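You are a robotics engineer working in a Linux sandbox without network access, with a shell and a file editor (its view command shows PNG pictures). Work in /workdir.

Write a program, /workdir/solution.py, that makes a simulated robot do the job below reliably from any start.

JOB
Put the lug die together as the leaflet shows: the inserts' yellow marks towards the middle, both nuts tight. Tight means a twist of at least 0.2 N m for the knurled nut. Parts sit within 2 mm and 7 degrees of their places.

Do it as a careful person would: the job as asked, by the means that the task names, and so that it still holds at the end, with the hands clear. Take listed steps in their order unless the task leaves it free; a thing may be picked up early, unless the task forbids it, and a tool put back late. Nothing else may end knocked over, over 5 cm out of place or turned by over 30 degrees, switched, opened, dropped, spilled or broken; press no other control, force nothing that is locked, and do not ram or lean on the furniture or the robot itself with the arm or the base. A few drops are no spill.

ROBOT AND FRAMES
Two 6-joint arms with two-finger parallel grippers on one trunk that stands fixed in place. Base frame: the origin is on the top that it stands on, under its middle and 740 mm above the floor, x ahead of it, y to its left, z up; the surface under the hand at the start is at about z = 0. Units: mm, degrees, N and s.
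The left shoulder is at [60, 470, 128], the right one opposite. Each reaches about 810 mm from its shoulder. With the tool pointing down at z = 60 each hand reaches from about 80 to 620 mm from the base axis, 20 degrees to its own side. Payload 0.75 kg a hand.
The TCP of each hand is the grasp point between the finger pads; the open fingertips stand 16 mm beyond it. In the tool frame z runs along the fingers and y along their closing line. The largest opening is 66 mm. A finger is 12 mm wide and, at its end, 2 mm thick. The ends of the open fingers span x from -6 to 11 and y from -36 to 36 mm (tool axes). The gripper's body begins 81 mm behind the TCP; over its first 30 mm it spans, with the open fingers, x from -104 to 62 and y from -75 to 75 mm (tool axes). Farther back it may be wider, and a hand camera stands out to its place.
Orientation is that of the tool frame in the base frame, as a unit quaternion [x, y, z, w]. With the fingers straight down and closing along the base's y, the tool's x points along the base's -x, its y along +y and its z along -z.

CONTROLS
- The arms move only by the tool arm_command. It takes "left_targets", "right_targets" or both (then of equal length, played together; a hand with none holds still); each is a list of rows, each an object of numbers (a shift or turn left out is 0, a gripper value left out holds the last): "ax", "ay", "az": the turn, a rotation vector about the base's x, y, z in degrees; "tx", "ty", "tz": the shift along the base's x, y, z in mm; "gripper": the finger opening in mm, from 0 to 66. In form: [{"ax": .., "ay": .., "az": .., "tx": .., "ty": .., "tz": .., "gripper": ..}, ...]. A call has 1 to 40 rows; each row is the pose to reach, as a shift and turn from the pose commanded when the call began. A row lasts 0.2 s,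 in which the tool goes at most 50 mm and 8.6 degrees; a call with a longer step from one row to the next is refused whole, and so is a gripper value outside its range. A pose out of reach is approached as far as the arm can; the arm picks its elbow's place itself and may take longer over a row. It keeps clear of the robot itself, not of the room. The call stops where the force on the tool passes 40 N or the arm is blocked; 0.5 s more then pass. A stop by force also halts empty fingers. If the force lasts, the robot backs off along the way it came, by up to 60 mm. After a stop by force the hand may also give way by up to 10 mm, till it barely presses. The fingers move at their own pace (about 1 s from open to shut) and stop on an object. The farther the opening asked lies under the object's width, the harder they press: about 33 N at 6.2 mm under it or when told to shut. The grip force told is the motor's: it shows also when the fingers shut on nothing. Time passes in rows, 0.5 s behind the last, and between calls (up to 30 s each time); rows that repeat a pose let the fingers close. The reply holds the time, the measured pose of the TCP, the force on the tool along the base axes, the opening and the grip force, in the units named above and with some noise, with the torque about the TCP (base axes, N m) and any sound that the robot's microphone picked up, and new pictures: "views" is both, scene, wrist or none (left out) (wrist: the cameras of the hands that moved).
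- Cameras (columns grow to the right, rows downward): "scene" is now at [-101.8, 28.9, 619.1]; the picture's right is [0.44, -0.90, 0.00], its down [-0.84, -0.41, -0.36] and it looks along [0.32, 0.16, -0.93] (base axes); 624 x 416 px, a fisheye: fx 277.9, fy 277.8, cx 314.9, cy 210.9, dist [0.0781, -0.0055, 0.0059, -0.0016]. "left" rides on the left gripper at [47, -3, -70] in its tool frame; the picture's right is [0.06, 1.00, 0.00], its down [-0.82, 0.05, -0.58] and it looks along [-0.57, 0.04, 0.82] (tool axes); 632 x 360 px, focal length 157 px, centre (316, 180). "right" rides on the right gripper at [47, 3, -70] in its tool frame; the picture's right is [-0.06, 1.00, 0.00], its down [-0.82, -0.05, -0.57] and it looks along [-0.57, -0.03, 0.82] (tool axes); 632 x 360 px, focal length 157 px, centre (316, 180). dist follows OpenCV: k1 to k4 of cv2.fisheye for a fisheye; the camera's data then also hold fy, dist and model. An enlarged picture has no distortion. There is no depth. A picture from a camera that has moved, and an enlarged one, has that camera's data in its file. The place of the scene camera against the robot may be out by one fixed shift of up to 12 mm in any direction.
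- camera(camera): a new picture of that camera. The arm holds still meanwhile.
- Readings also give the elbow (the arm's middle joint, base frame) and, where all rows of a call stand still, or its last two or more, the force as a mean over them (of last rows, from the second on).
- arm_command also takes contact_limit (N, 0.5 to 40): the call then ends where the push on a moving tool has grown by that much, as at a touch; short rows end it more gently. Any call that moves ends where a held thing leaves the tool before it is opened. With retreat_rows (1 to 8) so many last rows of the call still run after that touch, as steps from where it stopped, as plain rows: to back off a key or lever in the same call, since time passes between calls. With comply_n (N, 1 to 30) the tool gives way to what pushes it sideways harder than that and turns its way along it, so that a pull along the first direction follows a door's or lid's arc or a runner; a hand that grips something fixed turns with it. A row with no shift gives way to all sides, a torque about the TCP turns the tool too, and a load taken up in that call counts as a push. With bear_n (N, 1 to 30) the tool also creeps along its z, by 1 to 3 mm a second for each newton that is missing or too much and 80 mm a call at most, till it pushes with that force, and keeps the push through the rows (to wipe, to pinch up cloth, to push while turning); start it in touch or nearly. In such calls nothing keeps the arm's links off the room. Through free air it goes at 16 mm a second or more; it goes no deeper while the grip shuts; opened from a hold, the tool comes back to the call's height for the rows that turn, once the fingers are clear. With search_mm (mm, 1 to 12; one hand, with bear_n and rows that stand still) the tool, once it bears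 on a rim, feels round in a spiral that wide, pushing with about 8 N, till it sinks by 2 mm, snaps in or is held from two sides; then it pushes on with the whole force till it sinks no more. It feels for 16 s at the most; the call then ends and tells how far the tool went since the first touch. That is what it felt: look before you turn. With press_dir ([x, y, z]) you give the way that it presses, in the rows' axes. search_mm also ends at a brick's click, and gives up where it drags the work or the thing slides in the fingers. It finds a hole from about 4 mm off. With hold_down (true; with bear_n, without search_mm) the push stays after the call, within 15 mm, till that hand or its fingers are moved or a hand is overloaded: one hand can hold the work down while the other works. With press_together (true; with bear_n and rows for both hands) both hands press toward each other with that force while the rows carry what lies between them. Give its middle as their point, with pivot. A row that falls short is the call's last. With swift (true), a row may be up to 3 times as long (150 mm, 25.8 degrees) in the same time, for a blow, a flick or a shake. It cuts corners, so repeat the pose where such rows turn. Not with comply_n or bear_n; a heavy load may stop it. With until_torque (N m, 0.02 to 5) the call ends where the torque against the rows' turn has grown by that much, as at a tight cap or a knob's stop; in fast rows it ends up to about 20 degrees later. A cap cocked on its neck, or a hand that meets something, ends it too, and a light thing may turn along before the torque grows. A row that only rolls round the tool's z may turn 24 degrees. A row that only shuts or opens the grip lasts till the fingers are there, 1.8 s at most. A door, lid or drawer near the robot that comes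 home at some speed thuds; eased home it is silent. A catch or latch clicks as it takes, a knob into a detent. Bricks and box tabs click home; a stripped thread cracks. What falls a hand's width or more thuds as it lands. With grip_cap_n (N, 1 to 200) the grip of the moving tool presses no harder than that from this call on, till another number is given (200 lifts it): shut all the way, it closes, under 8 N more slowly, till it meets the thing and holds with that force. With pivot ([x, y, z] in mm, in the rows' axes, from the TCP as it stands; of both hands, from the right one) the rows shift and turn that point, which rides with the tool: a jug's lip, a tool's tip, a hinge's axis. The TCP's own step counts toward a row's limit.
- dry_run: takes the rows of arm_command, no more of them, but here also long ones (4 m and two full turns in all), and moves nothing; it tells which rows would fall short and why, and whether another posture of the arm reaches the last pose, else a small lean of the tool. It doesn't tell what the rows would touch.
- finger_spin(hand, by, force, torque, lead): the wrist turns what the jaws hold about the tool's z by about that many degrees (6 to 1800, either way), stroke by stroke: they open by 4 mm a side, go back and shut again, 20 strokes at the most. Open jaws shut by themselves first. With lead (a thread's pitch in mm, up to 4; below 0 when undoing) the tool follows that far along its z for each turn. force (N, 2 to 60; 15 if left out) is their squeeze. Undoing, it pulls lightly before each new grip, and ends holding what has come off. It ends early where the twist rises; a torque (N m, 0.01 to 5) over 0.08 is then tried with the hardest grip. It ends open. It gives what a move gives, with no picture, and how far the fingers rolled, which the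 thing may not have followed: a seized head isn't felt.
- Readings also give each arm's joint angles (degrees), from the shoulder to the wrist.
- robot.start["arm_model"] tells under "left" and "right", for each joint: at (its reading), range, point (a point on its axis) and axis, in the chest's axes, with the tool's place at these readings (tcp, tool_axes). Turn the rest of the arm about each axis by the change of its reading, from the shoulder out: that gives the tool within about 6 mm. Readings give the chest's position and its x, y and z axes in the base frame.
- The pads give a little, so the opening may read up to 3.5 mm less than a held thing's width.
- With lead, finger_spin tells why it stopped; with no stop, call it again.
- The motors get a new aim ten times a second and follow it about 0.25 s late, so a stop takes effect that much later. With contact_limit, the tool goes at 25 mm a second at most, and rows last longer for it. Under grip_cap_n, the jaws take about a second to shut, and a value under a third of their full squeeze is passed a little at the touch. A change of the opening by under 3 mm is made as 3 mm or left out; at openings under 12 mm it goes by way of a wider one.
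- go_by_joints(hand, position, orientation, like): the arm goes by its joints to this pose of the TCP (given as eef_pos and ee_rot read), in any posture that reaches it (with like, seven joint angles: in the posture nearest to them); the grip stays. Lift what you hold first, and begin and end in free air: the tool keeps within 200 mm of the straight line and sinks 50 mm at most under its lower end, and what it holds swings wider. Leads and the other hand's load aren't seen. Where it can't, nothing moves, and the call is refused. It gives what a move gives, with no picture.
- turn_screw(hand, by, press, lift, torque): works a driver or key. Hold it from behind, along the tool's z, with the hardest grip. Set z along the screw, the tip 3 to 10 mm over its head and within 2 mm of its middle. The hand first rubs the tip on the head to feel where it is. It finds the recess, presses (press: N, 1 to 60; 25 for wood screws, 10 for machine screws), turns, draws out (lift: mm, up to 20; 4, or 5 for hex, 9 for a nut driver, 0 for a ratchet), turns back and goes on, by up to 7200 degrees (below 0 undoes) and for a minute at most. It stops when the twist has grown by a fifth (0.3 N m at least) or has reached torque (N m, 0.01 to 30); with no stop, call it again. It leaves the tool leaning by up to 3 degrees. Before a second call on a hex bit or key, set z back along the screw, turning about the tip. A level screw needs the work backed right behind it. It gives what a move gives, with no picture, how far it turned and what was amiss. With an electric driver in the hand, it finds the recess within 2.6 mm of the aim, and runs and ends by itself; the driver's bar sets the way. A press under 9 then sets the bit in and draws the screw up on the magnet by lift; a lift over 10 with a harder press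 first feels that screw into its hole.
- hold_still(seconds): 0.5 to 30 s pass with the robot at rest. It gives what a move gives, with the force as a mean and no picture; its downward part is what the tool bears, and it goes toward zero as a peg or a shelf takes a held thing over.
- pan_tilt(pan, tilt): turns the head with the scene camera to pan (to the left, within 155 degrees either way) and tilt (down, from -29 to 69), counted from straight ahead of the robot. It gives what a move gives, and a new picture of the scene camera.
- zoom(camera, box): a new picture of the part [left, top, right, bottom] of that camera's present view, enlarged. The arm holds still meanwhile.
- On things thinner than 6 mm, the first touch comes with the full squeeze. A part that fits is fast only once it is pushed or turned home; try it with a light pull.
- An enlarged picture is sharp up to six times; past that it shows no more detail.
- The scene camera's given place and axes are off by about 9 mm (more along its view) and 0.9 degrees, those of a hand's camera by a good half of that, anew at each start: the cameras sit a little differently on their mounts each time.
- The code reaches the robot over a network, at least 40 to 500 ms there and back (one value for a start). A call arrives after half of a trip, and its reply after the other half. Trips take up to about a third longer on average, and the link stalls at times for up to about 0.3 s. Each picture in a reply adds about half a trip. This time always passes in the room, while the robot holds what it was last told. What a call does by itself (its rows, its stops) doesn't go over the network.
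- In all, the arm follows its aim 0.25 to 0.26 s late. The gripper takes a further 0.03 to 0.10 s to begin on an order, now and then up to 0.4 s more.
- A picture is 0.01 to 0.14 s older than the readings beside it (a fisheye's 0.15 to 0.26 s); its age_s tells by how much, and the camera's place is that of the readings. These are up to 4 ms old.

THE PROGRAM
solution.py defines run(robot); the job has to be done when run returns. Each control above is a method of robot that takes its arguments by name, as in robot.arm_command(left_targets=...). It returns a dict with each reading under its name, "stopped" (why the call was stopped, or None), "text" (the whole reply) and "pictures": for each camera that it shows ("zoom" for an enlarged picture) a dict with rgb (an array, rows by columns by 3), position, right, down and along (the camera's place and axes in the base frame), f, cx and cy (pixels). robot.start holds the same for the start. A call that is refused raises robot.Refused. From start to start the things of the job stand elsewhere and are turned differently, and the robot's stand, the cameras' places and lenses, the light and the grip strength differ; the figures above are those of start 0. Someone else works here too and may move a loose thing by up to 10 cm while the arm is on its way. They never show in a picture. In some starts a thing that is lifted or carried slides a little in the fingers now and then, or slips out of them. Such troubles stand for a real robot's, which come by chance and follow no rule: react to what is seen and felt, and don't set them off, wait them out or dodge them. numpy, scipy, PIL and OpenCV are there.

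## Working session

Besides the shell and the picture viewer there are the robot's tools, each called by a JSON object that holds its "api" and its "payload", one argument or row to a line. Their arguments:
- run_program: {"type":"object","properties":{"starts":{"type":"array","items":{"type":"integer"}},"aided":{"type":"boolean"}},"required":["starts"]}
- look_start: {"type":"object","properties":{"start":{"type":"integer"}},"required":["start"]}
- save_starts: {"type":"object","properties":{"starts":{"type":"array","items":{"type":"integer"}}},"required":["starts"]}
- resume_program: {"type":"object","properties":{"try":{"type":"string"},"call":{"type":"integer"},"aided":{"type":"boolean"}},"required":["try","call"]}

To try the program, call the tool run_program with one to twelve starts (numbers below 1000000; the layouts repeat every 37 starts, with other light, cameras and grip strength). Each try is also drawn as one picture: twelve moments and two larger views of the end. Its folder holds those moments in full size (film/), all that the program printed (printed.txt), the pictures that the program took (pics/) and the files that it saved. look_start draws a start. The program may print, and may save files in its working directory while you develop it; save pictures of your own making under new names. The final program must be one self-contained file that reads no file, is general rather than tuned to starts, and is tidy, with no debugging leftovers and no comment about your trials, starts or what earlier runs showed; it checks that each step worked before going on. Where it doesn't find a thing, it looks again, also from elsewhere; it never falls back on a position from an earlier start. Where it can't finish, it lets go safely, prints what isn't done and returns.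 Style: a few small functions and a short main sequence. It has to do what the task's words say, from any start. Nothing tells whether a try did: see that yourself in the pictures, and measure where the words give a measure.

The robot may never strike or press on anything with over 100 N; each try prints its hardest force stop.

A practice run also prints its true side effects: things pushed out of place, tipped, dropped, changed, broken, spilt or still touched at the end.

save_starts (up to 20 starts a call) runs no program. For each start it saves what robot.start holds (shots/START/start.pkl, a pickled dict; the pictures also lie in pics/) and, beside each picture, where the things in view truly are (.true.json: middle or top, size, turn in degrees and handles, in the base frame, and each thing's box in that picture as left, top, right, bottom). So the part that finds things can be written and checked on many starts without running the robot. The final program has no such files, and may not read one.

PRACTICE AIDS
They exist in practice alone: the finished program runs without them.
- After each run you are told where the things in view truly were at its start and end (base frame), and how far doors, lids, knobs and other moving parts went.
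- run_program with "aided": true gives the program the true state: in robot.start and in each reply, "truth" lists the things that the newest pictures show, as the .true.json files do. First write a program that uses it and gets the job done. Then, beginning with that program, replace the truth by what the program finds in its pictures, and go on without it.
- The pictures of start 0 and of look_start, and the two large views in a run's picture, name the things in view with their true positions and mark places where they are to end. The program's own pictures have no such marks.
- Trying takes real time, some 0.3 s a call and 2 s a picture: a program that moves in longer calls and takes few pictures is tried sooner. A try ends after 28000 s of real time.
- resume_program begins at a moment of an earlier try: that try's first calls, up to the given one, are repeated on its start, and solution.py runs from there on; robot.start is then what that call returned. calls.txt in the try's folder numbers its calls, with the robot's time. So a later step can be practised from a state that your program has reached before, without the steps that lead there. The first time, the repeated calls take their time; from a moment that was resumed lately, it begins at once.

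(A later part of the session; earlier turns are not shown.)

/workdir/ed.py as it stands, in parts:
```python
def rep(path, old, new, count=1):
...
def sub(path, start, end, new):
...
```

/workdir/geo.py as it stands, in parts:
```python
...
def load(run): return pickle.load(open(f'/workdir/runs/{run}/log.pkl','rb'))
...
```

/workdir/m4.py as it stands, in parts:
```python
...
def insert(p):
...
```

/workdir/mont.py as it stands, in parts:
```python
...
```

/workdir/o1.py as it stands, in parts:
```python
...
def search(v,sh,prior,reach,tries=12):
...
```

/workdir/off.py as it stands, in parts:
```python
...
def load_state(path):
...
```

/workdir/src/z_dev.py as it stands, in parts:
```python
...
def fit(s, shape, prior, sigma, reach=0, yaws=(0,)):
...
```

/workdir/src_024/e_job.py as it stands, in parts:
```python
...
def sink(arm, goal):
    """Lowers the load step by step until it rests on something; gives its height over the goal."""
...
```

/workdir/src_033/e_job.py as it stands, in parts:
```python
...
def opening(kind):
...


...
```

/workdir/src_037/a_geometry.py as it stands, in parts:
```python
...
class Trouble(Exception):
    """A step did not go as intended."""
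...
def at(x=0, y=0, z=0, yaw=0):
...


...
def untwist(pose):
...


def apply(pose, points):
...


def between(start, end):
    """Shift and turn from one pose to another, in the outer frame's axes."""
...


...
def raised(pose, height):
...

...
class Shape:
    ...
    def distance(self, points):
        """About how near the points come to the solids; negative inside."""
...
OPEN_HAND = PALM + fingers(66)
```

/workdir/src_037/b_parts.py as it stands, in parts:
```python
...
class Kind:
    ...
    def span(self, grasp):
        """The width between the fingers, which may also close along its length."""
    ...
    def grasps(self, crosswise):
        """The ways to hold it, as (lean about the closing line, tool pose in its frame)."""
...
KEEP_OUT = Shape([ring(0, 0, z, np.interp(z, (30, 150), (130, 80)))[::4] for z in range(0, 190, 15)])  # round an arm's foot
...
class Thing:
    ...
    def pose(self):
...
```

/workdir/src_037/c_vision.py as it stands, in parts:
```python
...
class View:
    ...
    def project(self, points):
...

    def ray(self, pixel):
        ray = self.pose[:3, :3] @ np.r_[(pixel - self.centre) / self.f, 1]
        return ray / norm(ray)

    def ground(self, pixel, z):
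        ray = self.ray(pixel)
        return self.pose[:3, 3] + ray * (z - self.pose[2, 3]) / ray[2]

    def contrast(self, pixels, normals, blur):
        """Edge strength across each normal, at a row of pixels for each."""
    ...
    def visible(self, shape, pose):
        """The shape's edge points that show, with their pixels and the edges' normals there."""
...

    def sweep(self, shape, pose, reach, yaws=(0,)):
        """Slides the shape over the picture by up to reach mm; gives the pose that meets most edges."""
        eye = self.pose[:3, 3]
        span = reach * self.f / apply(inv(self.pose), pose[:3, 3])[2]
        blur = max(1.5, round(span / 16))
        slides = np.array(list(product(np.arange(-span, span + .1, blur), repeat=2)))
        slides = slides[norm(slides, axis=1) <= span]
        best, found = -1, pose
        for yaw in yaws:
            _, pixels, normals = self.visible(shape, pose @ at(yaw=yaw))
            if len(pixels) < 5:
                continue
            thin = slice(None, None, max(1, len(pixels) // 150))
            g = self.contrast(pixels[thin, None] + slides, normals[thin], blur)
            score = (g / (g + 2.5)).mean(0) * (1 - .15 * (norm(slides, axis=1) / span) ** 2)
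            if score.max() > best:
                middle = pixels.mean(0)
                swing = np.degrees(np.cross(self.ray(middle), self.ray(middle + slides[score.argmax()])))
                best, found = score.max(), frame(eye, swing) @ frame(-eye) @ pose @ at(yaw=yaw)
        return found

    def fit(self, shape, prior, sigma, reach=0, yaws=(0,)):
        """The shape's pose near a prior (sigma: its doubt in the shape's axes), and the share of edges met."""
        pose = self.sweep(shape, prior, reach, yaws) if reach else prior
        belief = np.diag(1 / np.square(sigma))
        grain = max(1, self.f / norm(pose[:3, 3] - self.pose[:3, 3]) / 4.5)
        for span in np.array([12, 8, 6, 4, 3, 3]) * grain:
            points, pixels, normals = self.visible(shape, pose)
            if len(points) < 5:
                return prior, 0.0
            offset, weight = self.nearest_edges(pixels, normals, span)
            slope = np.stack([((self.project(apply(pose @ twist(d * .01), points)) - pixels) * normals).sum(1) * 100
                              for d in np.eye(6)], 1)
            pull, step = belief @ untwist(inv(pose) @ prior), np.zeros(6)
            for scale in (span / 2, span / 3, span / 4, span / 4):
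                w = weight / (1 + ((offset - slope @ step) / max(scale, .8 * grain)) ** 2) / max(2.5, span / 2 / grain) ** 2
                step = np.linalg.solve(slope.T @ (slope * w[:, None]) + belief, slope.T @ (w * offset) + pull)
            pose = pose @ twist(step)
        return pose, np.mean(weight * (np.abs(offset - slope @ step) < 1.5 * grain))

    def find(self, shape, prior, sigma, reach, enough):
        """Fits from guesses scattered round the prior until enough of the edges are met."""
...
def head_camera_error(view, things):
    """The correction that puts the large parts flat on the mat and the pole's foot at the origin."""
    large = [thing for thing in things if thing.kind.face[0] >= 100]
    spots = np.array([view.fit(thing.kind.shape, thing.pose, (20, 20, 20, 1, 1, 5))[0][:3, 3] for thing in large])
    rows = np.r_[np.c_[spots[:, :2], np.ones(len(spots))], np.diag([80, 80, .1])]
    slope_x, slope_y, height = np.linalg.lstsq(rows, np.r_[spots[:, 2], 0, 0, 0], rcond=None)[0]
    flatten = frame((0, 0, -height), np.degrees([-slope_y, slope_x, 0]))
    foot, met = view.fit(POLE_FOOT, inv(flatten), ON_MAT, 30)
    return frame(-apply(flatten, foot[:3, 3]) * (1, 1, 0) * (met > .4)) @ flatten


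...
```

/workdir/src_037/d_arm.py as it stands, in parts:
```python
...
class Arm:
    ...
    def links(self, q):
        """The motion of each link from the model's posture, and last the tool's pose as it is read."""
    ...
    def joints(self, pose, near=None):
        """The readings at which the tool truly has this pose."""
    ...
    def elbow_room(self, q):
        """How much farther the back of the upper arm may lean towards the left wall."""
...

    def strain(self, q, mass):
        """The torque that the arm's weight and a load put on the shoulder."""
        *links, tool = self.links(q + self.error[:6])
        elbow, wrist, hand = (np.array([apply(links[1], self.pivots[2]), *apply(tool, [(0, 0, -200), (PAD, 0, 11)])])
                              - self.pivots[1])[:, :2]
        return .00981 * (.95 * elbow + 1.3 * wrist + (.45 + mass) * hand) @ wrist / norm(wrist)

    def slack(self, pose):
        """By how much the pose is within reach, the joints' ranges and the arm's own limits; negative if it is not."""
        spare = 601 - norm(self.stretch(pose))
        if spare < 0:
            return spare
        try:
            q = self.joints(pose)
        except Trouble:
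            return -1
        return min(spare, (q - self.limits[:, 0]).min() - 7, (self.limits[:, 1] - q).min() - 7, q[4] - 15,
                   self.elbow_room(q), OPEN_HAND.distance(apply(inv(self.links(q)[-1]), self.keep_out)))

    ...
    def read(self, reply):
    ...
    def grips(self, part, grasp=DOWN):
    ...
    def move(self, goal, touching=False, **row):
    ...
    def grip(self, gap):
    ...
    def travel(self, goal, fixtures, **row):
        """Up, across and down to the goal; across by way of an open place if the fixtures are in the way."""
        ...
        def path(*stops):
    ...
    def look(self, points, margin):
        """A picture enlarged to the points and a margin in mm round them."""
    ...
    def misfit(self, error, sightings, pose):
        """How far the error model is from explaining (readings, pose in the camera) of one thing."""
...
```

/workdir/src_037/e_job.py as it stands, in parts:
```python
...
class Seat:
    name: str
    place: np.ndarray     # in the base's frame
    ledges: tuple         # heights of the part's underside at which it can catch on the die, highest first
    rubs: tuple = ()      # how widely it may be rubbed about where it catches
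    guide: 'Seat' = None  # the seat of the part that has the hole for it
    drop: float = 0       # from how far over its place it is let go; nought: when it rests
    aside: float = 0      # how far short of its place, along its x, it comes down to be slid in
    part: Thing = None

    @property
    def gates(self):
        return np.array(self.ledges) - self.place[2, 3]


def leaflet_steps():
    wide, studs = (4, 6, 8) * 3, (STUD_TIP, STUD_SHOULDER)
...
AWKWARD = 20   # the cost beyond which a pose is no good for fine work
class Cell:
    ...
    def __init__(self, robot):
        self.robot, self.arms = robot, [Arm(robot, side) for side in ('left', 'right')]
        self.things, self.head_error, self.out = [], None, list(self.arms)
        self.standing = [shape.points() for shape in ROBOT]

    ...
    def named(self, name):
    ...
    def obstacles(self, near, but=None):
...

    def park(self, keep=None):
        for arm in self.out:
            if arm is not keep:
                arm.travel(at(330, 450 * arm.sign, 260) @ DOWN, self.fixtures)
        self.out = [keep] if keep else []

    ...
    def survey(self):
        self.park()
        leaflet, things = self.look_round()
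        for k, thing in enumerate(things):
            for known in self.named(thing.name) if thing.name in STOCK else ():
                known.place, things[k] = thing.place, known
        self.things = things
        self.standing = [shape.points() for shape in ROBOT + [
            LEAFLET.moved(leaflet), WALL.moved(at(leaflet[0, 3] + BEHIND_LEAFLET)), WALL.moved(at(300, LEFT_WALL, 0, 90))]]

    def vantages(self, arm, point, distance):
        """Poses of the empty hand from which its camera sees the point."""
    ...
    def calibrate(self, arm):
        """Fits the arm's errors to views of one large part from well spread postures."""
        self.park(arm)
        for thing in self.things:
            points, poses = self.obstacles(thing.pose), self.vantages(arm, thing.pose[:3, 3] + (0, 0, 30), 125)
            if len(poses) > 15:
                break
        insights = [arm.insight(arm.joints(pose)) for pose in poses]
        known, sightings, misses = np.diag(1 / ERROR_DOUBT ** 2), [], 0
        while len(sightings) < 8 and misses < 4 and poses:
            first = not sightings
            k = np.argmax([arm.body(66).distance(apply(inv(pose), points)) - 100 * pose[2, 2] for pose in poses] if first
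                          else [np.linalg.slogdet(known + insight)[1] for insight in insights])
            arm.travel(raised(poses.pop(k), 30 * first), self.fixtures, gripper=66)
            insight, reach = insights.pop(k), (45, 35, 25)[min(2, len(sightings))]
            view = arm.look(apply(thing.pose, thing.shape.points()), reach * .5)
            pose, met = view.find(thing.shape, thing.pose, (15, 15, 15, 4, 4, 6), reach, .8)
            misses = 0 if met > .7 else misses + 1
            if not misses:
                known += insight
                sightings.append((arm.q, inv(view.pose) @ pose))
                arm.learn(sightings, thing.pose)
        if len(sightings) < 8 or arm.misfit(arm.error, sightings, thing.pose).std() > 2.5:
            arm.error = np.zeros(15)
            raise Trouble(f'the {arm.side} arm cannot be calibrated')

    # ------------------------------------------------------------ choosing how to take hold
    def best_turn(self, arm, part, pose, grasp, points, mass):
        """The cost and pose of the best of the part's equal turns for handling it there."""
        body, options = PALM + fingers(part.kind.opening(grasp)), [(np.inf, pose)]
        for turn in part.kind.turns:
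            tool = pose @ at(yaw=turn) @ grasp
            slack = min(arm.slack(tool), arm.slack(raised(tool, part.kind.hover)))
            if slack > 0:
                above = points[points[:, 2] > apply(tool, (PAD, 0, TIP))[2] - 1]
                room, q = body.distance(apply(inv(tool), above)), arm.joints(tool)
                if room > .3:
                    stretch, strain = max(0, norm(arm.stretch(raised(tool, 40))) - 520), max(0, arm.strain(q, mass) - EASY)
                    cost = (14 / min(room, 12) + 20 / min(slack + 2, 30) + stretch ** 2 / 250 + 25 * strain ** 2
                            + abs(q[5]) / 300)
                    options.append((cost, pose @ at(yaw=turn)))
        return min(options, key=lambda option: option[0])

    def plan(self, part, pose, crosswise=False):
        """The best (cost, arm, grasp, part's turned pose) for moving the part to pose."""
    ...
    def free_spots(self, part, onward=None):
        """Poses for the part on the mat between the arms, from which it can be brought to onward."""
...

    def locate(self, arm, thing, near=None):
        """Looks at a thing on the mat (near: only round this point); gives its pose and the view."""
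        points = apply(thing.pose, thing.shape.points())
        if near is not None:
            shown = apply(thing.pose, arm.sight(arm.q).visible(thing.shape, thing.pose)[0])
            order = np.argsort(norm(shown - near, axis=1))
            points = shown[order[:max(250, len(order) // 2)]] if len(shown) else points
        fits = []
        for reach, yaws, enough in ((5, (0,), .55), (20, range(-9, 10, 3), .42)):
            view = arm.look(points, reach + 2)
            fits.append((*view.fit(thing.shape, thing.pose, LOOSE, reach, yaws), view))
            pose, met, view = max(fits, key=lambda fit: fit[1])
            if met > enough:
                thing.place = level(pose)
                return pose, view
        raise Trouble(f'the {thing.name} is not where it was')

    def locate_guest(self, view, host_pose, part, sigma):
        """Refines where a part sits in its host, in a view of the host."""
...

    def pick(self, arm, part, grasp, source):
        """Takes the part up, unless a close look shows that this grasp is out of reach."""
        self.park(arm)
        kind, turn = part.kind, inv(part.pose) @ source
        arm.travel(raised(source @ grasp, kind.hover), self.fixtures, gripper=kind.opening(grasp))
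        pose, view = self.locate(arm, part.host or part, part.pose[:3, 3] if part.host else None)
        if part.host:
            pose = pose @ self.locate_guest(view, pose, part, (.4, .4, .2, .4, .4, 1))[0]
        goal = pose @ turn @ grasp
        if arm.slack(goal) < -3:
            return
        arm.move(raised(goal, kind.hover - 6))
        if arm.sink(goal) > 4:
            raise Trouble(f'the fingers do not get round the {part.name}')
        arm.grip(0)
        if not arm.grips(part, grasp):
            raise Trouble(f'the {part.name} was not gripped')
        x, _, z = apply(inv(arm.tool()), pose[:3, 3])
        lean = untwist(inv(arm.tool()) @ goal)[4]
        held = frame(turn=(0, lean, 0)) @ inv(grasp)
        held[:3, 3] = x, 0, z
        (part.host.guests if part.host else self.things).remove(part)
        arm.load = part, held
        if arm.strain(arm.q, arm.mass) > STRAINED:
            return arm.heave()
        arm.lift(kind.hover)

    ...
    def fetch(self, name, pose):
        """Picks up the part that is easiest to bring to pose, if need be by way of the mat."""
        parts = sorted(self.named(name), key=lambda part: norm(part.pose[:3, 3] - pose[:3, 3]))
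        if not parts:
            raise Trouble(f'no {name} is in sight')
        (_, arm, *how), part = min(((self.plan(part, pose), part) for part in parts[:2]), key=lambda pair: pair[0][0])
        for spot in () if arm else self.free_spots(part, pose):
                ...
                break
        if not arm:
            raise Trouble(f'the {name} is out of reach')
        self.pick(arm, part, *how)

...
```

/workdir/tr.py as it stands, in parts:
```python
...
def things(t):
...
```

```bash
cd /workdir; cat > /tmp/t2.py <<'EOF'
import glob,re,numpy as np,collections
D=collections.defaultdict(list)
for f in sorted(glob.glob('/workdir/runs/03[1237]_*/dev.txt')):
    L=open(f).read().split('\n')
    for i,l in enumerate(L):
        m=re.search(r'PICK (\w+) ([a-z ]+) \[',l)
        if m:
            fits=[]; g=None; ok=True
            for k in L[i+1:i+5]:
                a=re.search(r'fit \d+ (\w+) met ([\d.]+) .*\[(.*)\]',k)
                if a and a[1]=='locate': fits.append((float(a[2]),np.array(a[3].split(),float)))
                elif a: g=float(a[2])
                elif 'not where' in k: ok=False
            if fits:
                met,d=max(fits,key=lambda x:x[0]); D[m[2]].append((met,np.hypot(*d[:2]),len(fits),g,ok,f[14:25],l[:6]))
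for k,v in D.items():
    ok=[x for x in v if x[4]]
    print(k,len(v),'met low',[(x[0],x[2],x[5],x[6]) for x in sorted(ok,key=lambda x:x[0])[:4]],'\n    far',np.round(sorted(x[1] for x in ok)[-4:],1),'guest',sorted(x[3] for x in ok if x[3] is not None)[:6],'rejected',[x[0] for x in v if not x[4]])
EOF
python3 /tmp/t2.py
```

```text
rail 77 met low [(0.73, 1, '037_start51', '[93] P'), (0.76, 1, '033_start51', '[93] P'), (0.77, 1, '033_start48', '[159] '), (0.78, 1, '031_start46', '[92] P')] 
    far [6.4 6.6 6.7 7.5] guest [] rejected [0.01]
ejector plate 38 met low [(0.95, 1, '033_start75', '[217] '), (0.95, 1, '037_start75', '[215] '), (0.96, 1, '031_start47', '[216] '), (0.97, 1, '031_start39', '[234] ')] 
    far [3.9 3.9 4.9 5.4] guest [] rejected [0.1]
ejector pin 136 met low [(0.68, 1, '037_start87', '[434] '), (0.72, 1, '033_start52', '[290] '), (0.75, 1, '033_start52', '[811] '), (0.75, 1, '033_start53', '[398] ')] 
    far [2.9 3.1 3.6 3.8] guest [0.53, 0.54, 0.59, 0.59, 0.61, 0.62] rejected []
spring 69 met low [(0.82, 1, '031_start46', '[457] '), (0.82, 2, '037_start53', '[480] '), (0.83, 2, '033_start53', '[486] '), (0.85, 1, '031_start37', '[522] ')] 
    far [5.  5.  8.2 8.3] guest [] rejected [0.01]
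holder plate 41 met low [(0.78, 1, '032_start46', '[363] '), (0.79, 1, '031_start38', '[732] '), (0.79, 1, '031_start42', '[510] '), (0.79, 1, '033_start81', '[568] ')] 
    far [3.6 4.5 5.6 6.1] guest [] rejected [0.35, 0.22]
runner block 38 met low [(0.83, 1, '031_start56', '[641] '), (0.85, 1, '031_start38', '[786] '), (0.86, 1, '031_start45', '[669] '), (0.86, 1, '033_start82', '[646] ')] 
    far [4.1 4.9 5.2 5.9] guest [] rejected [0.0, 0.03, 0.0]
insert 71 met low [(0.71, 1, '031_start42', '[603] '), (0.71, 1, '037_start79', '[662] '), (0.72, 1, '031_start49', '[680] '), (0.72, 1, '037_start74', '[651] ')] 
    far [ 7.4 12.3 12.6 12.7] guest [] rejected []
sprue cone 31 met low [(0.9, 1, '031_start43', '[901] '), (0.94, 1, '037_start52', '[761] '), (0.97, 1, '037_start87', '[815] '), (0.99, 1, '031_start56', '[823] ')] 
    far [3.  3.8 3.8 6.8] guest [] rejected []
core pin 62 met low [(0.76, 1, '033_start75', '[1179]'), (0.77, 1, '037_start75', '[860] '), (0.83, 1, '031_start40', '[899] '), (0.83, 1, '031_start40', '[950] ')] 
    far [2.6 2.6 3.  3. ] guest [0.72, 0.72, 0.73, 0.75, 0.75, 0.78] rejected []
washer 63 met low [(0.5, 2, '037_start53', '[927] '), (0.56, 2, '037_start53', '[961] '), (0.62, 2, '037_start53', '[1058]'), (0.73, 1, '033_start48', '[983] ')] 
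    far [ 6.3  7.7  8.5 14. ] guest [0.19, 0.27, 0.28, 0.73, 0.73, 0.74] rejected []
nut 62 met low [(0.81, 1, '033_start51', '[1143]'), (0.83, 1, '031_start40', '[1063]'), (0.83, 1, '031_start42', '[923] '), (0.83, 1, '037_start74', '[946] ')] 
    far [5.1 5.5 5.7 8. ] guest [] rejected []
```

```bash
cd /workdir; cat > /tmp/t3.py <<'EOF'
import glob,re
for f in sorted(glob.glob('/workdir/runs/0[23]*/dev.txt')):
    L=open(f).read().split('\n'); last=''; step=''
    for i,l in enumerate(L):
        if 'PICK' in l: last=l[:40]
        if 'TROUBLE' in l and ('left the tool' in l or 'slipped' in l or 'not where it was' in l): print(f[14:25],last,'|',l[:7],l[l.find('Trouble')+8:][:90].replace('stopped: stopped',''))
EOF
python3 /tmp/t3.py | awk '!s[$1 $4 $5 $9 $10 $11]++' | cut -c1-170
```

```text
020_start4/ [789] PICK left nut [ 66.25 -63.35 -75.0 | [797] T ROUBLE the nut is not where it was
020_start4/ [813] PICK left nut [ 66.27 -63.34 -75.0 | [818] T ROUBLE the nut is not where it was
020_start4/ [834] PICK left nut [ 66.25 -63.34 -75.0 | [839] T ROUBLE the nut is not where it was
024_start0/ [421] PICK right holder plate [401.9  -9 | [725] T the die base is not where it was
024_start19 [137] PICK left rail [313.09 181.45 -44. | [155] T the left arm was  in row 5 (left hand): the held thing left the tool; the 
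024_start5/ [174] PICK left ejector plate [350.84 24 | [179] T the ejector plate is not where it was
024_start6/ [95] PICK left rail [199.02 196.47 -28.6 | [103] T the rail is not where it was
024_start7/ [100] PICK right rail [239.84  42.85 125 | [105] T the rail is not where it was
024_start8/ [179] PICK left ejector plate [265.06 31 | [196] T the left arm was  in row 4 (left hand): the held thing left the tool; the 
024_start8/ [215] PICK left ejector plate [262.22 31 | [233] T the left arm was  in row 6 (left hand): the held thing left the tool; the 
024_start8/ [507] PICK right holder plate [267.61 -4 | [542] T the right arm was  in row 5 (right hand): the held thing left the tool; th
024_start9/ [92] PICK left rail [  99.29  163.31 -12 | [102] T the rail is not where it was
024_start9/ [733] PICK right nut [ 521.81 -313.17  - | [739] T the nut is not where it was
024_start9/ [757] PICK right nut [ 521.8  -313.15  - | [762] T the nut is not where it was
024_start9/ [780] PICK right nut [ 521.8  -313.15  - | [785] T the nut is not where it was
024_start9/ [803] PICK right nut [ 521.81 -313.16  - | [808] T the nut is not where it was
028_start2/ [96] PICK left rail [318.44 310.54 -38.8 | [104] T the rail is not where it was
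028_start2/ [497] PICK right holder plate [332.08  1 | [512] T the right arm was  in row 4 (right hand): the held thing left the tool; th
028_start8/ [208] PICK left ejector plate [265.18 31 | [214] T the ejector plate is not where it was
028_start8/ [232] PICK left ejector plate [321.8  29 | [246] T the left arm was  in row 6 (left hand): the held thing left the tool; the 
031_start37 [604] PICK left runner block [ 25.62 202 | [613] T the runner block is not where it was 
031_start43 [294] PICK left ejector plate [338.96 17 | [310] T the left arm was  in row 6 (left hand): the held thing left the tool; the 
031_start43 [619] PICK left holder plate [432.4   -7 | [627] T the holder plate is not where it was 
031_start47 [499] PICK right holder plate [407.97 -2 | [563] T the right arm was  in row 6 (right hand): the held thing left the tool; th
033_start50 [97] PICK left rail [260.27 183.19 -68.6 | [106] T the rail is not where it was 
033_start50 [124] PICK left rail [247.41 273.45 -84. | [139] T the left arm was  in row 6 (left hand): the held thing left the tool; the 
033_start50 [718] PICK left insert [444.37 350.14 13 | [1138]  the die base is not where it was 
033_start50 [718] PICK left insert [444.37 350.14 13 | [1162]  the die base is not where it was 
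033_start50 [718] PICK left insert [444.37 350.14 13 | [1444]  the die base is not where it was 
033_start50 [718] PICK left insert [444.37 350.14 13 | [1468]  the die base is not where it was 
033_start52 [989] PICK left runner block [196.09 255 | [994] T the runner block is not where it was 
037_start51 [457] PICK right spring [ 499.56 -264.24 | [465] T the spring is not where it was 
037_start53 [573] PICK left runner block [ 226.97  2 | [582] T the runner block is not where it was 
037_start53 [961] PICK right washer [ 339.01 -267.14 | [1004]  the washer has slipped out 
037_start55 [503] PICK right holder plate [357.63 -6 | [509] T the holder plate is not where it was 
037_start55 [928] PICK right nut [ 440.99 -116.38    | [943] T the right arm was  in row 6 (right hand): the held thing left the tool; th
037_start74 [217] PICK left ejector plate [269.76 15 | [225] T the ejector plate is not where it was 
037_start79 [528] PICK right holder plate [405.05    | [543] T the right arm was  in row 6 (right hand): the held thing left the tool; th
037_start87 [547] PICK left holder plate [387.51  35 | [659] T the left arm was  in row 6 (left hand): the held thing left the tool; the 
```

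```bash
cd /workdir; sed -n 128,176p runs/037_start87/dev.txt | cut -c1-190; cat ny.py; python3 ny.py 037_start87 570 680 "holder plate" | cut -c1-170 | head -70
```

```text
[531]   hold 126 met 0.78 best 0.86  [ 0.5  -0.04 -0.64 -0.09 -1.07  0.  ] gap 10.5
[532]   fit 127 locate met 0.74 n 526 f 559 [-0.15 -0.37  0.13 -0.15 -0.01  0.1 ]
[544]   sink 16.02 in 11 [-0.22  0.32 16.02  0.73 -0.36  0.19] F [0.5, 0.9, 3.8] gate 0.4@1.5 0.4@1.0 0.3@0.1 0.5@-0.4 0.2@-2.1
[545]   grip 22.0 -> 21.6
[546] CHECK
[547]   fit 128 locate met 0.72 n 694 f 398 [ 1.34 -0.93  0.35 -0.29 -0.29 -0.06]
[547]   fit 129 locate_guest met 0.81 n 88 f 398 [ 0.35  0.6   0.71  0.18  0.23 -0.  ]
[547] ===== STEP 9 holder plate real 997 robot 928 sim 927.3
[547] PICK left holder plate [387.51  35.81   1.77] lean 15 q [ 56.  38.  73. -11.  62.  69.] st 521
[554]   fit 130 locate met 0.86 n 393 f 276 [-0.21  0.3  -0.44 -0.01  0.04  0.14]
[563]   sink -1.21 in 8 [-1.3   1.16 -1.21 -0.19 -0.1  -0.21] F [-4.1, 6.3, 0.8] gate 
[564]   grip 0 -> 53.8
[564]   heave from [ 55.94  38.12  74.26 -11.24  61.05  69.21] 14.622048489673587
[566]   heave [55.9  27.27 73.75 -9.58 74.33 66.03]
[566] PUT holder plate [ 0.  0. 51.] turn 180
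[570]   hold 131 met 0.90 best 0.90  [ 0.21  0.02 -0.39  0.08 -0.25 -0.13] gap 53.8
[571]   fit 132 locate met 0.79 n 411 f 418 [-2.08  1.69 -0.35 -0.2  -0.11  0.38]
[584]   sink 35.23 in 12 [ 0.4  -0.16 35.23 -0.36 -0.26 -0.03] F [4.0, -10.2, 3.9] gate 0.1@1.6 0.2@1.3 0.3@0.4 0.4@0.3 0.4@0.2 0.4@0.2
[585]   rub 4 [ 0.16  1.4  35.62 -0.04 -0.48  0.49] F [0.6, -1.6, -4.7]
[599]   sink 34.05 in 14 [-0.02  0.53 34.05 -0.01 -0.41 -0.26] F [-2.3, 9.5, 2.1] gate 1.4@0.6 1.3@0.5 1.1@0.5 0.7@1.0 0.5@1.1 0.3@1.3 0.3@1.3 0.3@1.3 0.3@1.1 0.3@0.9 0.4@0.6 0.5@0.2 0.5@-0.
[600]   rub 6 [ 0.9   0.11 20.43  1.09 -0.07  0.07] F [-1.3, 3.9, -7.7]
[631]   sink 15.41 in 31 [ 0.21  0.39 15.41 -0.57 -0.65 -0.36] F [7.7, -0.8, -1.2] gate 
[632]   rub 8 [ 0.18  0.41 12.27 -0.15 -0.06  0.07] F [11.6, -7.9, 5.6]
[634]   sink 12.20 in 2 [ 0.18  0.36 12.2  -0.24 -0.13  0.17] F [9.7, -2.9, 5.5] gate 
[635]   rub 4 [ 0.04  0.54 12.3   0.02 -0.2   0.1 ] F [10.3, -5.8, 2.3]
[645]   sink 12.22 in 10 [-0.08  0.38 12.22 -0.15 -0.2   0.25] F [4.5, 8.5, 6.0] gate 
[646]   rub 6 [-0.5  -0.33 11.78  0.08 -0.09  0.26] F [7.0, 3.6, 5.2]
[647]   sink 11.79 in 1 [-0.52 -0.39 11.79 -0.08 -0.11  0.24] F [6.7, 4.7, 13.1] gate 
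[648]   rub 8 [-0.13 -0.96 11.63  0.23  0.08  0.25] F [8.8, -1.6, 8.4]
[650]   sink 11.57 in 2 [-0.17 -1.01 11.57 -0.17 -0.03  0.32] F [9.0, 2.1, 9.9] gate 
[651]   rub 4 [-0.24 -1.09 11.62 -0.32 -0.2   0.33] F [7.5, 0.9, 0.4]
[653]   sink 11.62 in 2 [-0.24 -1.09 11.62 -0.32 -0.2   0.33] F [8.7, -0.2, 7.9] gate 
[654]   rub 6 [-0.32 -1.17 11.46 -0.4   0.    0.05] F [6.5, 1.9, 1.2]
[656]   sink 11.48 in 2 [-0.31 -1.21 11.48 -0.49 -0.07  0.14] F [8.4, -1.9, 10.2] gate 
[657]   rub 8 [-0.38 -1.1  11.4  -0.4  -0.15  0.15] F [7.9, -1.4, 1.5]
[658]   sink 11.39 in 1 [-0.52 -1.11 11.39 -0.49 -0.05  0.3 ] F [9.1, -2.4, 10.5] gate 
[659]   !! arm_command stopped in row 6 (left hand): the held thing left the tool; the commanded pose is now the measured one []
[659] TROUBLE fill Trouble the left arm was stopped: stopped in row 6 (left hand): the held thing left the tool; the commanded pose is now the measured one 
[659] RECOVER
[660]   grip 0 -> 0.0
[661]   grip 10.0 -> 10.1
[678] SURVEY 9 [('die', 230, -25, 101), ('pin', 134, -256, -78), ('was', 333, -272, 63), ('ins', 172, 322, 93), ('ins', 446, 351, 132), ('run', 68, 118, 168), ('nut', 289, -368, 0), ('nut', 
[681] CHECK
[682]   fit 133 locate met 0.72 n 813 f 522 [ 0.15  0.22  1.06 -0.1  -0.02 -0.09]
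[682]   fit 134 locate_guest met 0.80 n 399 f 522 [ 0.09 -0.04  0.07  1.24 -0.2   0.1 ]
[682] ===== STEP 10 runner block real 1582 robot 1507 sim 1183.2
[682] PICK left runner block [ 68.18 118.17 -11.76] lean 15 q [ 96.  10. 120. -16.  51. 101.] st 353
[689]   fit 135 locate met 0.91 n 112 f 894 [ 0.24  0.38  0.85 -0.02  0.18 -0.02]
[696]   sink 0.43 in 6 [ 0.26  0.5   0.43 -0.44  0.17 -0.11] F [-0.2, 0.0, 3.5] gate 
from tr import *
run,a,b=sys.argv[1],int(sys.argv[2]),int(sys.argv[3]); names=sys.argv[4:]
last=None; B=None
ev={}
for l in open(f'runs/{run}/dev.txt'):
    m=re.match(r'\[(\d+)\] +(sink \S+|rub \S+|hold|grip \S+|PUT.*?\]|PICK \w+ \w+|TROUBLE.*)',l)
    if m: ev.setdefault(int(m[1]),[]).append(m[2][:40])
for n,nm,k,o in pickle.load(open(f'runs/{run}/log.pkl','rb')):
    th=things(o.get('truth',[]))
    for t in th:
        if t['name']=='die base': B=at(*t['centre'][:2],0,t['yaw'])
    if not a<=n<=b: continue
    P=[]
    for t in th:
        if any(x in t['name'] for x in names):
            p=apply(inv(B),t['centre'])
            if abs(p[0])<95 and abs(p[1])<45 and p[2]<100: P.append((t['name'].split()[-1][:3] if 'pin' in t['name'] else t['name'][:3],*p.round().astype(int).tolist(),int(t['tilt'])))
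    P.sort()
    if n in ev and (P!=last or not ev[n][0].startswith(('rub','sink'))): print(n,*ev[n],' '.join('%s(%d,%d,%d t%d)'%p for p in P) if P!=last else ''); last=P
570 hold 
584 sink 35.23 hol(2,0,93 t1)
585 rub 4 hol(0,0,93 t4)
599 sink 34.05 hol(1,0,92 t3)
600 rub 6 hol(1,1,78 t1)
631 sink 15.41 hol(-1,0,73 t1)
632 rub 8 hol(1,0,70 t3)
635 rub 4 hol(1,0,69 t3)
645 sink 12.22 hol(0,-1,69 t3)
648 rub 8 hol(0,-1,70 t3)
656 sink 11.48 hol(0,0,70 t3)
659 TROUBLE fill Trouble the left arm was st hol(0,1,59 t0)
660 grip 0 
661 grip 10.0 
```

```bash
cd /workdir; cat dr3.py; cat x7.py; cat pl2.py; cat ed.py; sed -n 14,22p runs/037_start91/dev.txt | cut -c1-420
```

```text
from tr import *
D=pickle.load(open('runs/035_start0/dry.pkl','rb'))
bad=[];good=[]
for g,hs,t in D:
    m=re.search(r'\(row (\d+): (.*?); short by (\S+) mm and (\S+)',t)
    if not m: good+= [g]
    elif 'body' in m[2]: bad.append(g)
body=PALM+fingers(66)
zs=np.arange(0,190,15); rs=np.arange(70,150,5)
def table(T):
    out=np.zeros((len(zs),len(rs)))
    for i,z in enumerate(zs):
        P=np.concatenate([apply(inv(T),ring(60,470,z,r)[:,:3][np.linspace(0,16+2*r-1,60).astype(int)]) for r in rs])
        d=np.min([(P@p[:,:3].T+p[:,3]).max(1) for p in body.solids],0)
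        out[i]=d.reshape(len(rs),-1).min(1)
    return out
G=np.array([table(T) for T in good]); B=np.array([table(T) for T in bad])
res=[]
for r0,z1,z2,r1 in product(range(110,146,5),(15,30,45,60,75,90),(75,90,105,120,150,180),(70,80,90,100)):
    if z2<=z1: continue
    k=np.round((np.interp(zs,[z1,z2],[r0,r1])-70)/5).astype(int)
    g=G[:,np.arange(len(zs)),k].min(1); b=B[:,np.arange(len(zs)),k].min(1)
    res.append(((g<.3).sum()+8*(b>.3).sum(),(g<.3).sum(),(b>.3).sum(),b.max().round(),r0,z1,z2,r1))
print(len(good),len(bad))
for r in sorted(res)[:12]: print(*r)
def experiment(R):
    arm = Arm(R, 'left'); start = arm.tool(); foot = ARM_FOOT.moved(at(60, 470)).points()
    for spin in (0, 180, 90, 270):
      for lean in (0, 15, -15, 30, -30):
        goal = at(159, 347, 0, -164) @ at(z=9, yaw=spin) @ frame(turn=(0, lean, 0)) @ DOWN @ at(-PAD, 0, -TIP)
        if arm.slack(goal) < 0: P(spin, lean, 'slack'); continue
        rows = [dict(zip(ROW, between(start, raised(goal, h)).tolist()), gripper=51 if spin % 180 == 0 else 42) for h in (150, 100, 50, 25, 0)]
        o = R.dry_run(left_targets=rows)
        P(spin, lean, arm.joints(goal).round(), norm(arm.stretch(goal)).round(), 'room %.0f' % min((PALM + fingers(51)).distance(apply(inv(raised(goal, h)), foot)) for h in (0, 30, 60)), o['text'][:110])
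from off import *
cell,seats,k,n=load_state('runs/033_start53/state12.pkl'); print(cell.arms[0].pivots[0],cell.arms[0].error)
part=cell.named('insert')[0]; pose=cell.base.pose@seats[12].place
for xy in ((169,352),(169,357),(161,347)):
    part.place=at(*xy,0,-164.5); t=time.time(); r=cell.plan(part,pose); print(xy,r[0],r[1])
    for spot in cell.free_spots(part,pose):
        c,arm,g,s=cell.plan(part,spot,True)
        if arm: print(' via',untwist(spot),c,arm.side,part.kind.span(g),arm.joints(s@g).round(),arm.slack(s@g)); break
    print(time.time()-t)
def rep(path, old, new, count=1):
    s = open(path).read()
    assert s.count(old) >= 1, (path, old)
    assert count != 1 or s.count(old) == 1, ('many', path, old)
    open(path, 'w').write(s.replace(old, new))
def sub(path, start, end, new):
    s = open(path).read(); a = s.index(start); b = s.index(end, a + 1) if end else len(s)
    open(path, 'w').write(s[:a] + new + s[b:])
A, B, C, D, E, Z = ['/workdir/src/' + n + '.py' for n in ('a_geometry', 'b_parts', 'c_vision', 'd_arm', 'e_job', 'z_dev')]
[155] CHECK
[156]   fit 124 locate met 0.76 n 424 f 601 [-0.04 -0.22 -0.76 -0.23 -0.65 -0.01]
[156]   fit 125 locate_guest met 0.93 n 180 f 601 [ 0.01 -0.14  0.21 -0.02 -0.03  0.03]
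[156] ===== STEP 1 rail real 323 robot 260 sim 316.2
[156] TROUBLE fill Trouble the rail is out of reach 
[156] RECOVER
[157]   grip 66 -> 65.7
[174] SURVEY 14 [('die', 224, 35, 89), ('pin', 82, -271, -94), ('hol', 334, -42, 89), ('eje', 264, 222, 57), ('was', 276, -276, 91), ('ins', 44, 281, 23), ('ins', 451, 300, 90), ('rai', 184, 371, 89), ('run', 130, 140, 12), ('nut', 402, 39, 0), ('nut', 402, -11, 0), ('spr', 139, 43, 0), ('spr', 349, 141, 0), ('spr', 67, -114, 0)]
[174] TROUBLE fill Trouble the rail is out of reach 
```

```bash
cd /workdir; python3 - <<'EOF'
from ed import *
sub(C, "    def sweep(self", "    def fit(self", '''    def sweep(self, shape, pose, reach, yaws=(0,)):
        """Slides the shape in its plane by up to reach mm; gives the pose that meets most edges."""
        scale = self.f / apply(inv(self.pose), pose[:3, 3])[2]
        blur = max(1.5, round(reach * scale / 16))
        steps = np.arange(-reach, reach + .01, blur / scale)
        slides = np.array([(x, y, 0) for x, y in product(steps, steps) if np.hypot(x, y) <= reach])
        best, found = -1, pose
        for guess in (pose @ at(yaw=yaw) for yaw in yaws):
            points, _, normals = self.visible(shape, guess)
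            if len(points) < 5:
                continue
            thin = slice(None, None, max(1, len(points) // 150))
            g = self.contrast(self.project(apply(guess, points[thin, None] + slides)), normals[thin], blur)
            score = (g / (g + 2.5)).mean(0) * (1 - .15 * (norm(slides, axis=1) / reach) ** 2)
            if score.max() > best:
                best, found = score.max(), guess @ at(*slides[score.argmax()])
        return found

''')
rep(C, '''    def ray(self, pixel):
        ray = self.pose[:3, :3] @ np.r_[(pixel - self.centre) / self.f, 1]
        return ray / norm(ray)

    def ground(self, pixel, z):
        ray = self.ray(pixel)
''', '''    def ground(self, pixel, z):
        ray = self.pose[:3, :3] @ np.r_[(pixel - self.centre) / self.f, 1]
''')
rep(E, "arm.misfit(arm.error, sightings, thing.pose).std() > 2.5", "np.median(np.abs(arm.misfit(arm.error, sightings, thing.pose))) > 1.8")
EOF
cat > /tmp/t4.py <<'EOF'
import sys; sys.path.insert(0,'/workdir')
from off import *
cell,seats,k,n=load_state('runs/037_start91/state01.pkl'); arm=cell.arms[0]
part=cell.named('rail')[0]; print(untwist(part.pose),arm.error,arm.pivots[0])
here=cell.obstacles(part.pose,part)
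for (lean,grasp),turn in product(part.kind.grasps(False),(0,180)):
    tool=part.pose@at(yaw=turn)@grasp
    try: q=arm.joints(tool); q2=arm.joints(raised(tool,part.kind.hover))
    except Trouble: print(lean,turn,'no ik'); continue
    ko=[OPEN_HAND.distance(apply(inv(arm.links(x)[-1]),arm.keep_out)) for x in (q,q2)]
    print(lean,turn,q.round(),'lim %.0f'%min((q-arm.limits[:,0]).min(),(arm.limits[:,1]-q).min()),'elbow %.0f %.0f'%(arm.elbow_room(q),arm.elbow_room(q2)),'ko',np.array(ko),'room %.1f'%OPEN_HAND.distance(apply(inv(tool),here[here[:,2]>15])))
print(arm.limits)
EOF
python3 /tmp/t4.py; grep -A8 "STEP 1 rail" runs/033_start54/dev.txt | cut -c1-200; grep learn runs/033_start54/dev.txt
```

```text
[183.65 371.49   0.     0.     0.    88.56] [ 0.95  0.01 -0.36  0.72 -0.28  1.44 -2.64  0.88 -9.78 -0.42 -0.07 -0.06  7.4   0.78 -0.14] [ 60.  470.1  79.9]
0 0 [ 39. -26. 156.  -1.  50. 127.] lim 22 elbow -17 -37 ko [-11.47  -2.22] room 1.6
0 180 [ 40. -25. 156.  -1.  50. -51.] lim 22 elbow -18 -39 ko [-11.39  -0.56] room 7.6
15 0 [ 18. -32. 161.  19.  48.  93.] lim 17 elbow 17 6 ko [-16.89 -13.19] room -10.7
15 180 [ 53. -15. 149. -11.  59. -32.] lim 29 elbow 3 -24 ko [-2.94  4.45] room 12.1
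-15 0 [ 52. -16. 150. -12.  59. 147.] lim 28 elbow -0 -27 ko [-6.77  4.52] room 12.1
-15 180 [ 21. -32. 161.  18.  48. -84.] lim 17 elbow 10 -1 ko [-16.82 -13.03] room -8.5
30 0 [ -6. -28. 165.  37.  54.  56.] lim 13 elbow 81 86 ko [-17.33 -18.15] room -14.1
30 180 [ 61.  -3. 143. -16.  68. -22.] lim 35 elbow 51 19 ko [-1.78  6.39] room 12.7
-30 0 [ 60.  -5. 144. -17.  69. 157.] lim 18 elbow 45 13 ko [-2.01  6.31] room 13.0
-30 180 [  -4.  -29.  164.   37.   54. -121.] lim 14 elbow 75 78 ko [-17.3  -14.32] room -14.1
[[-175.  175.]
 [-104.   70.]
 [   2.  178.]
 [-175.  175.]
 [-105.  126.]
 [-175.  175.]]
[160] ===== STEP 1 rail real 293 robot 245 sim 279.7
[160] PICK left rail [172.87 376.   -89.58] lean -30 q [ 61.  -3. 143. -16.  69. -22.] st 250
[164]   fit 104 locate met 0.90 n 194 f 942 [ 0.79 -1.25  0.91 -0.02 -0.05 -0.37]
[175]   sink 0.37 in 10 [-0.71  1.48  0.37 -0.13 -0.07 -0.14] F [-1.8, 3.3, 2.0] gate 
[176]   grip 0 -> 55.8
[177] PUT rail [-63.   0.  17.] turn 0
[182]   hold 105 met 0.89 best 0.92  [ 0.32 -0.03  0.31 -0.07  0.22  0.09] gap 55.8
[183]   fit 106 locate met 0.91 n 336 f 570 [ 0.28  0.81 -0.09 -0.04 -0.07  0.02]
[194]   sink 68.93 in 10 [ 0.68 -0.2  68.93 -0.66 -0.12  0.29] F [1.5, -1.0, 6.9] gate 1.5@2.2 1.0@0.9 1.0@0.4 1.1@0.3 0.8@0.0 0.7@-0.1
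[57]   learn [ -0.67  -0.06  -0.28   0.77  -0.22   1.71   1.31   6.37 -10.7    0.05   0.12  -0.02  -6.1    1.91  -0.41] rms 0.88
[96]   learn [-0.29 -0.02  0.08  2.36 -0.87  3.   -0.54  1.69  0.21 -0.13 -0.14  0.04  1.74 -0.54 -0.05] rms 0.87
```

```bash
cd /workdir; cat > /tmp/t5.py <<'EOF'
import sys; sys.path.insert(0,'/workdir')
from tr import *
D=pickle.load(open('runs/035_start0/dry.pkl','rb'))
bad=[];good=[]
for g,hs,t in D:
    m=re.search(r'\(row (\d+): (.*?); short by (\S+) mm and (\S+)',t)
    if not m: good+= [g]
    elif 'body' in m[2]: bad.append(g)
K=apply(at(60,470),KEEP_OUT.points())
g=np.array([OPEN_HAND.distance(apply(inv(T),K)) for T in good]); b=np.array([OPEN_HAND.distance(apply(inv(T),K)) for T in bad])
e=np.arange(-24,12,3); print(e); print(np.histogram(g,e)[0]); print(np.histogram(b,e)[0])
print([t for g,hs,t in D if 'body' in t][0]); print([t for g,hs,t in D if 'row' not in t or 'short by' not in t][0])
cell,seats,k,n=load_state('runs/037_start53/state12.pkl'); arm=cell.arms[0]
part=cell.named('insert')[0]; print(untwist(part.pose))
for (lean,grasp) in part.kind.grasps(True):
    tool=part.pose@grasp
    try: q=arm.joints(tool); q2=arm.joints(raised(tool,part.kind.hover))
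    except Trouble: print(lean,'no ik'); continue
    ko=[OPEN_HAND.distance(apply(inv(arm.links(x)[-1]),arm.keep_out)) for x in (q,q2)]
    if arm.elbow_room(q2)>0: print(lean,part.kind.span(grasp),q.round(),'lim %.0f'%min((q-arm.limits[:,0]).min(),(arm.limits[:,1]-q).min()),'elbow %.0f %.0f'%(arm.elbow_room(q),arm.elbow_room(q2)),'ko',np.array(ko))
EOF
python3 /tmp/t5.py
```

```text
[-24 -21 -18 -15 -12  -9  -6  -3   0   3   6   9]
[ 0  0  1  1  0  1  4  8  8 17 11]
[ 7  8 27 20 24 10 11  7  1  0  0]
left hand would fall short: row 9, 10 (row 9: the arm would meet the robot's body; short by 11.0 mm and 0.0 degrees; no clear posture reaches the last pose from here; it does with the tool turned by [-9.0, 12.0, 0.0] degrees about the base axes)
every row is in reach
[ 169.39  352.02    0.      0.      0.   -164.41]
15 41 [ 32. -17. 152.  17.  54.  37.] lim 26 elbow 20 5 ko [-9.86 -0.84]
30 32 [ 59.   0. 140.  -4.  69. -12.] lim 38 elbow 67 44 ko [ 6.   11.41]
30 41 [ 21.  -6. 147.  24.  63.  23.] lim 31 elbow 55 44 ko [-5.48  0.85]
30 32 [  8. -46. 174.  42.  45.  86.] lim 4 elbow 38 34 ko [-33.78 -32.86]
-30 41 [  22.   -7.  148.   24.   64. -156.] lim 19 elbow 52 41 ko [-5.33  0.78]
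-30 32 [ 12. -46. 173.  41.  43. -89.] lim 5 elbow 22 17 ko [-34.7  -29.18]
-30 32 [ 58.  -1. 141.  -4.  69. 168.] lim 7 elbow 61 38 ko [ 6.38 11.97]
```

```bash
cd /workdir; python3 - <<'EOF'
from ed import *
# keep-out as a soft limit
rep(D, '''    def strain(self, q, mass):''', '''    def foot_room(self, q):
        """How far the open hand is from where the robot may refuse to take it, near the arm's own foot."""
        return OPEN_HAND.distance(apply(inv(self.links(q)[-1]), self.keep_out))

    def strain(self, q, mass):''')
rep(D, "self.elbow_room(q), OPEN_HAND.distance(apply(inv(self.links(q)[-1]), self.keep_out)))", "self.elbow_room(q), self.foot_room(q) + 7)")
rep(E, '''                    cost = (14 / min(room, 12) + 20 / min(slack + 2, 30) + stretch ** 2 / 250 + 25 * strain ** 2
                            + abs(q[5]) / 300)''', '''                    cost = (14 / min(room, 12) + 20 / min(slack + 2, 30) + stretch ** 2 / 250 + 25 * strain ** 2
                            + 5 * max(0, 4 - arm.foot_room(q)) + abs(q[5]) / 300 + self.shyness(tool))''')
rep(E, "self.things, self.head_error, self.out = [], None, list(self.arms)", "self.things, self.setbacks, self.head_error, self.out = [], [], None, list(self.arms)")
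rep(E, '''    def park(self, keep=None):''', '''    def shyness(self, pose):
        """A cost for trying again what has gone wrong before."""
        return sum(max(0, 10 - norm(between(pose, setback)) / 4) for setback in self.setbacks)

    def park(self, keep=None):''')
rep(E, '''                known.place, things[k] = thing.place, known
''', '''                turned_round = known.place[:2, 0] @ thing.place[:2, 0] < 0
                known.place, things[k] = thing.place @ at(yaw=180 * turned_round), known
''')
sub(E, "        for thing in self.things:\n            points, poses = self.obstacles(thing.pose)", "        insights = [", '''        options = [(thing, self.vantages(arm, thing.pose[:3, 3] + (0, 0, 30), 125)) for thing in self.things if thing.kind.large]
        thing, poses = max(options, key=lambda option: min(len(option[1]), 16) - self.shyness(option[0].pose) / 2)
        points = self.obstacles(thing.pose)
''')
rep(E, "misses = 0 if met > .7 else misses + 1", "misses = 0 if met > .65 else misses + 1")
rep(E, '''            arm.error = np.zeros(15)
            raise''', '''            arm.error = np.zeros(15)
            self.setbacks.append(thing.pose)
            raise''')
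rep(B, '''    @property
    def hover(self):''', '''    @property
    def large(self):
        return self.face[0] >= 100

    @property
    def hover(self):''')
rep(C, "if thing.kind.face[0] >= 100]", "if thing.kind.large]")
rep(E, "def locate(self, arm, thing, near=None):", "def locate(self, arm, thing, near=None, enough=.55):")
rep(E, "for reach, yaws, enough in ((5, (0,), .55), (20, range(-9, 10, 3), .42)):", "for reach, yaws, least in ((5, (0,), enough), (25, range(-9, 10, 3), enough - .13)):")
rep(E, "            if met > enough:\n                thing.place", "            if met > least:\n                thing.place")
sub(E, "    def pick(self", "        x, _, z = apply", '''    def sight_grasp(self, arm, part):
        """The pose of a part that is to be picked up, from a close look."""
        if not part.host:
            return self.locate(arm, part, enough=.7)[0]
        pose, view = self.locate(arm, part.host, part.pose[:3, 3], .68)
        place, met = self.locate_guest(view, pose, part, (.4, .4, .2, .4, .4, 1))
        if met < .4:
            raise Trouble(f'the {part.name} is not in the {part.host.name}')
        return pose @ place

    def pick(self, arm, part, grasp, source):
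        """Takes the part up, unless a close look shows that this grasp is out of reach."""
        self.park(arm)
        self.setbacks.append(source @ grasp)
        kind, turn = part.kind, inv(part.pose) @ source
        arm.travel(raised(source @ grasp, kind.hover), self.fixtures, gripper=kind.opening(grasp))
        pose = self.sight_grasp(arm, part)
        goal = pose @ turn @ grasp
        if arm.slack(goal) < -3:
            return
        arm.move(raised(goal, kind.hover - 6))
        if arm.sink(goal) > 4:
            raise Trouble(f'the fingers do not get round the {part.name}')
        arm.grip(0)
        if not arm.grips(part, grasp):
            raise Trouble(f'the {part.name} was not gripped')
        self.setbacks.clear()
''')
sub(E, "        (_, arm, *how), part = min(", "        if not arm:\n            raise Trouble(f'the {name} is out", '''        best, part = min(((self.plan(part, pose), part) for part in parts[:2]), key=lambda pair: pair[0][0])
        for spot in self.free_spots(part, pose) if best[0] > 2 * AWKWARD and not part.host else ():
            detour = self.plan(part, spot, crosswise=True)
            if detour[1]:
                best = detour if detour[0] + 5 < best[0] else best
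                break
        _, arm, *how = best
''')
EOF
grep -n "def fetch" -A18 src/e_job.py
```

```text
344:    def fetch(self, name, pose):
345-        """Picks up the part that is easiest to bring to pose, if need be by way of the mat."""
346-        parts = sorted(self.named(name), key=lambda part: norm(part.pose[:3, 3] - pose[:3, 3]))
347-        if not parts:
348-            raise Trouble(f'no {name} is in sight')
349-        best, part = min(((self.plan(part, pose), part) for part in parts[:2]), key=lambda pair: pair[0][0])
350-        for spot in self.free_spots(part, pose) if best[0] > 2 * AWKWARD and not part.host else ():
351-            detour = self.plan(part, spot, crosswise=True)
352-            if detour[1]:
353-                best = detour if detour[0] + 5 < best[0] else best
354-                break
355-        _, arm, *how = best
356-        if not arm:
357-            raise Trouble(f'the {name} is out of reach')
358-        self.pick(arm, part, *how)
359-
360-    def bring(self, seat):
361-        pose = self.base.pose @ raised(seat.place, seat.drop)
362-        for _ in range(4):
```

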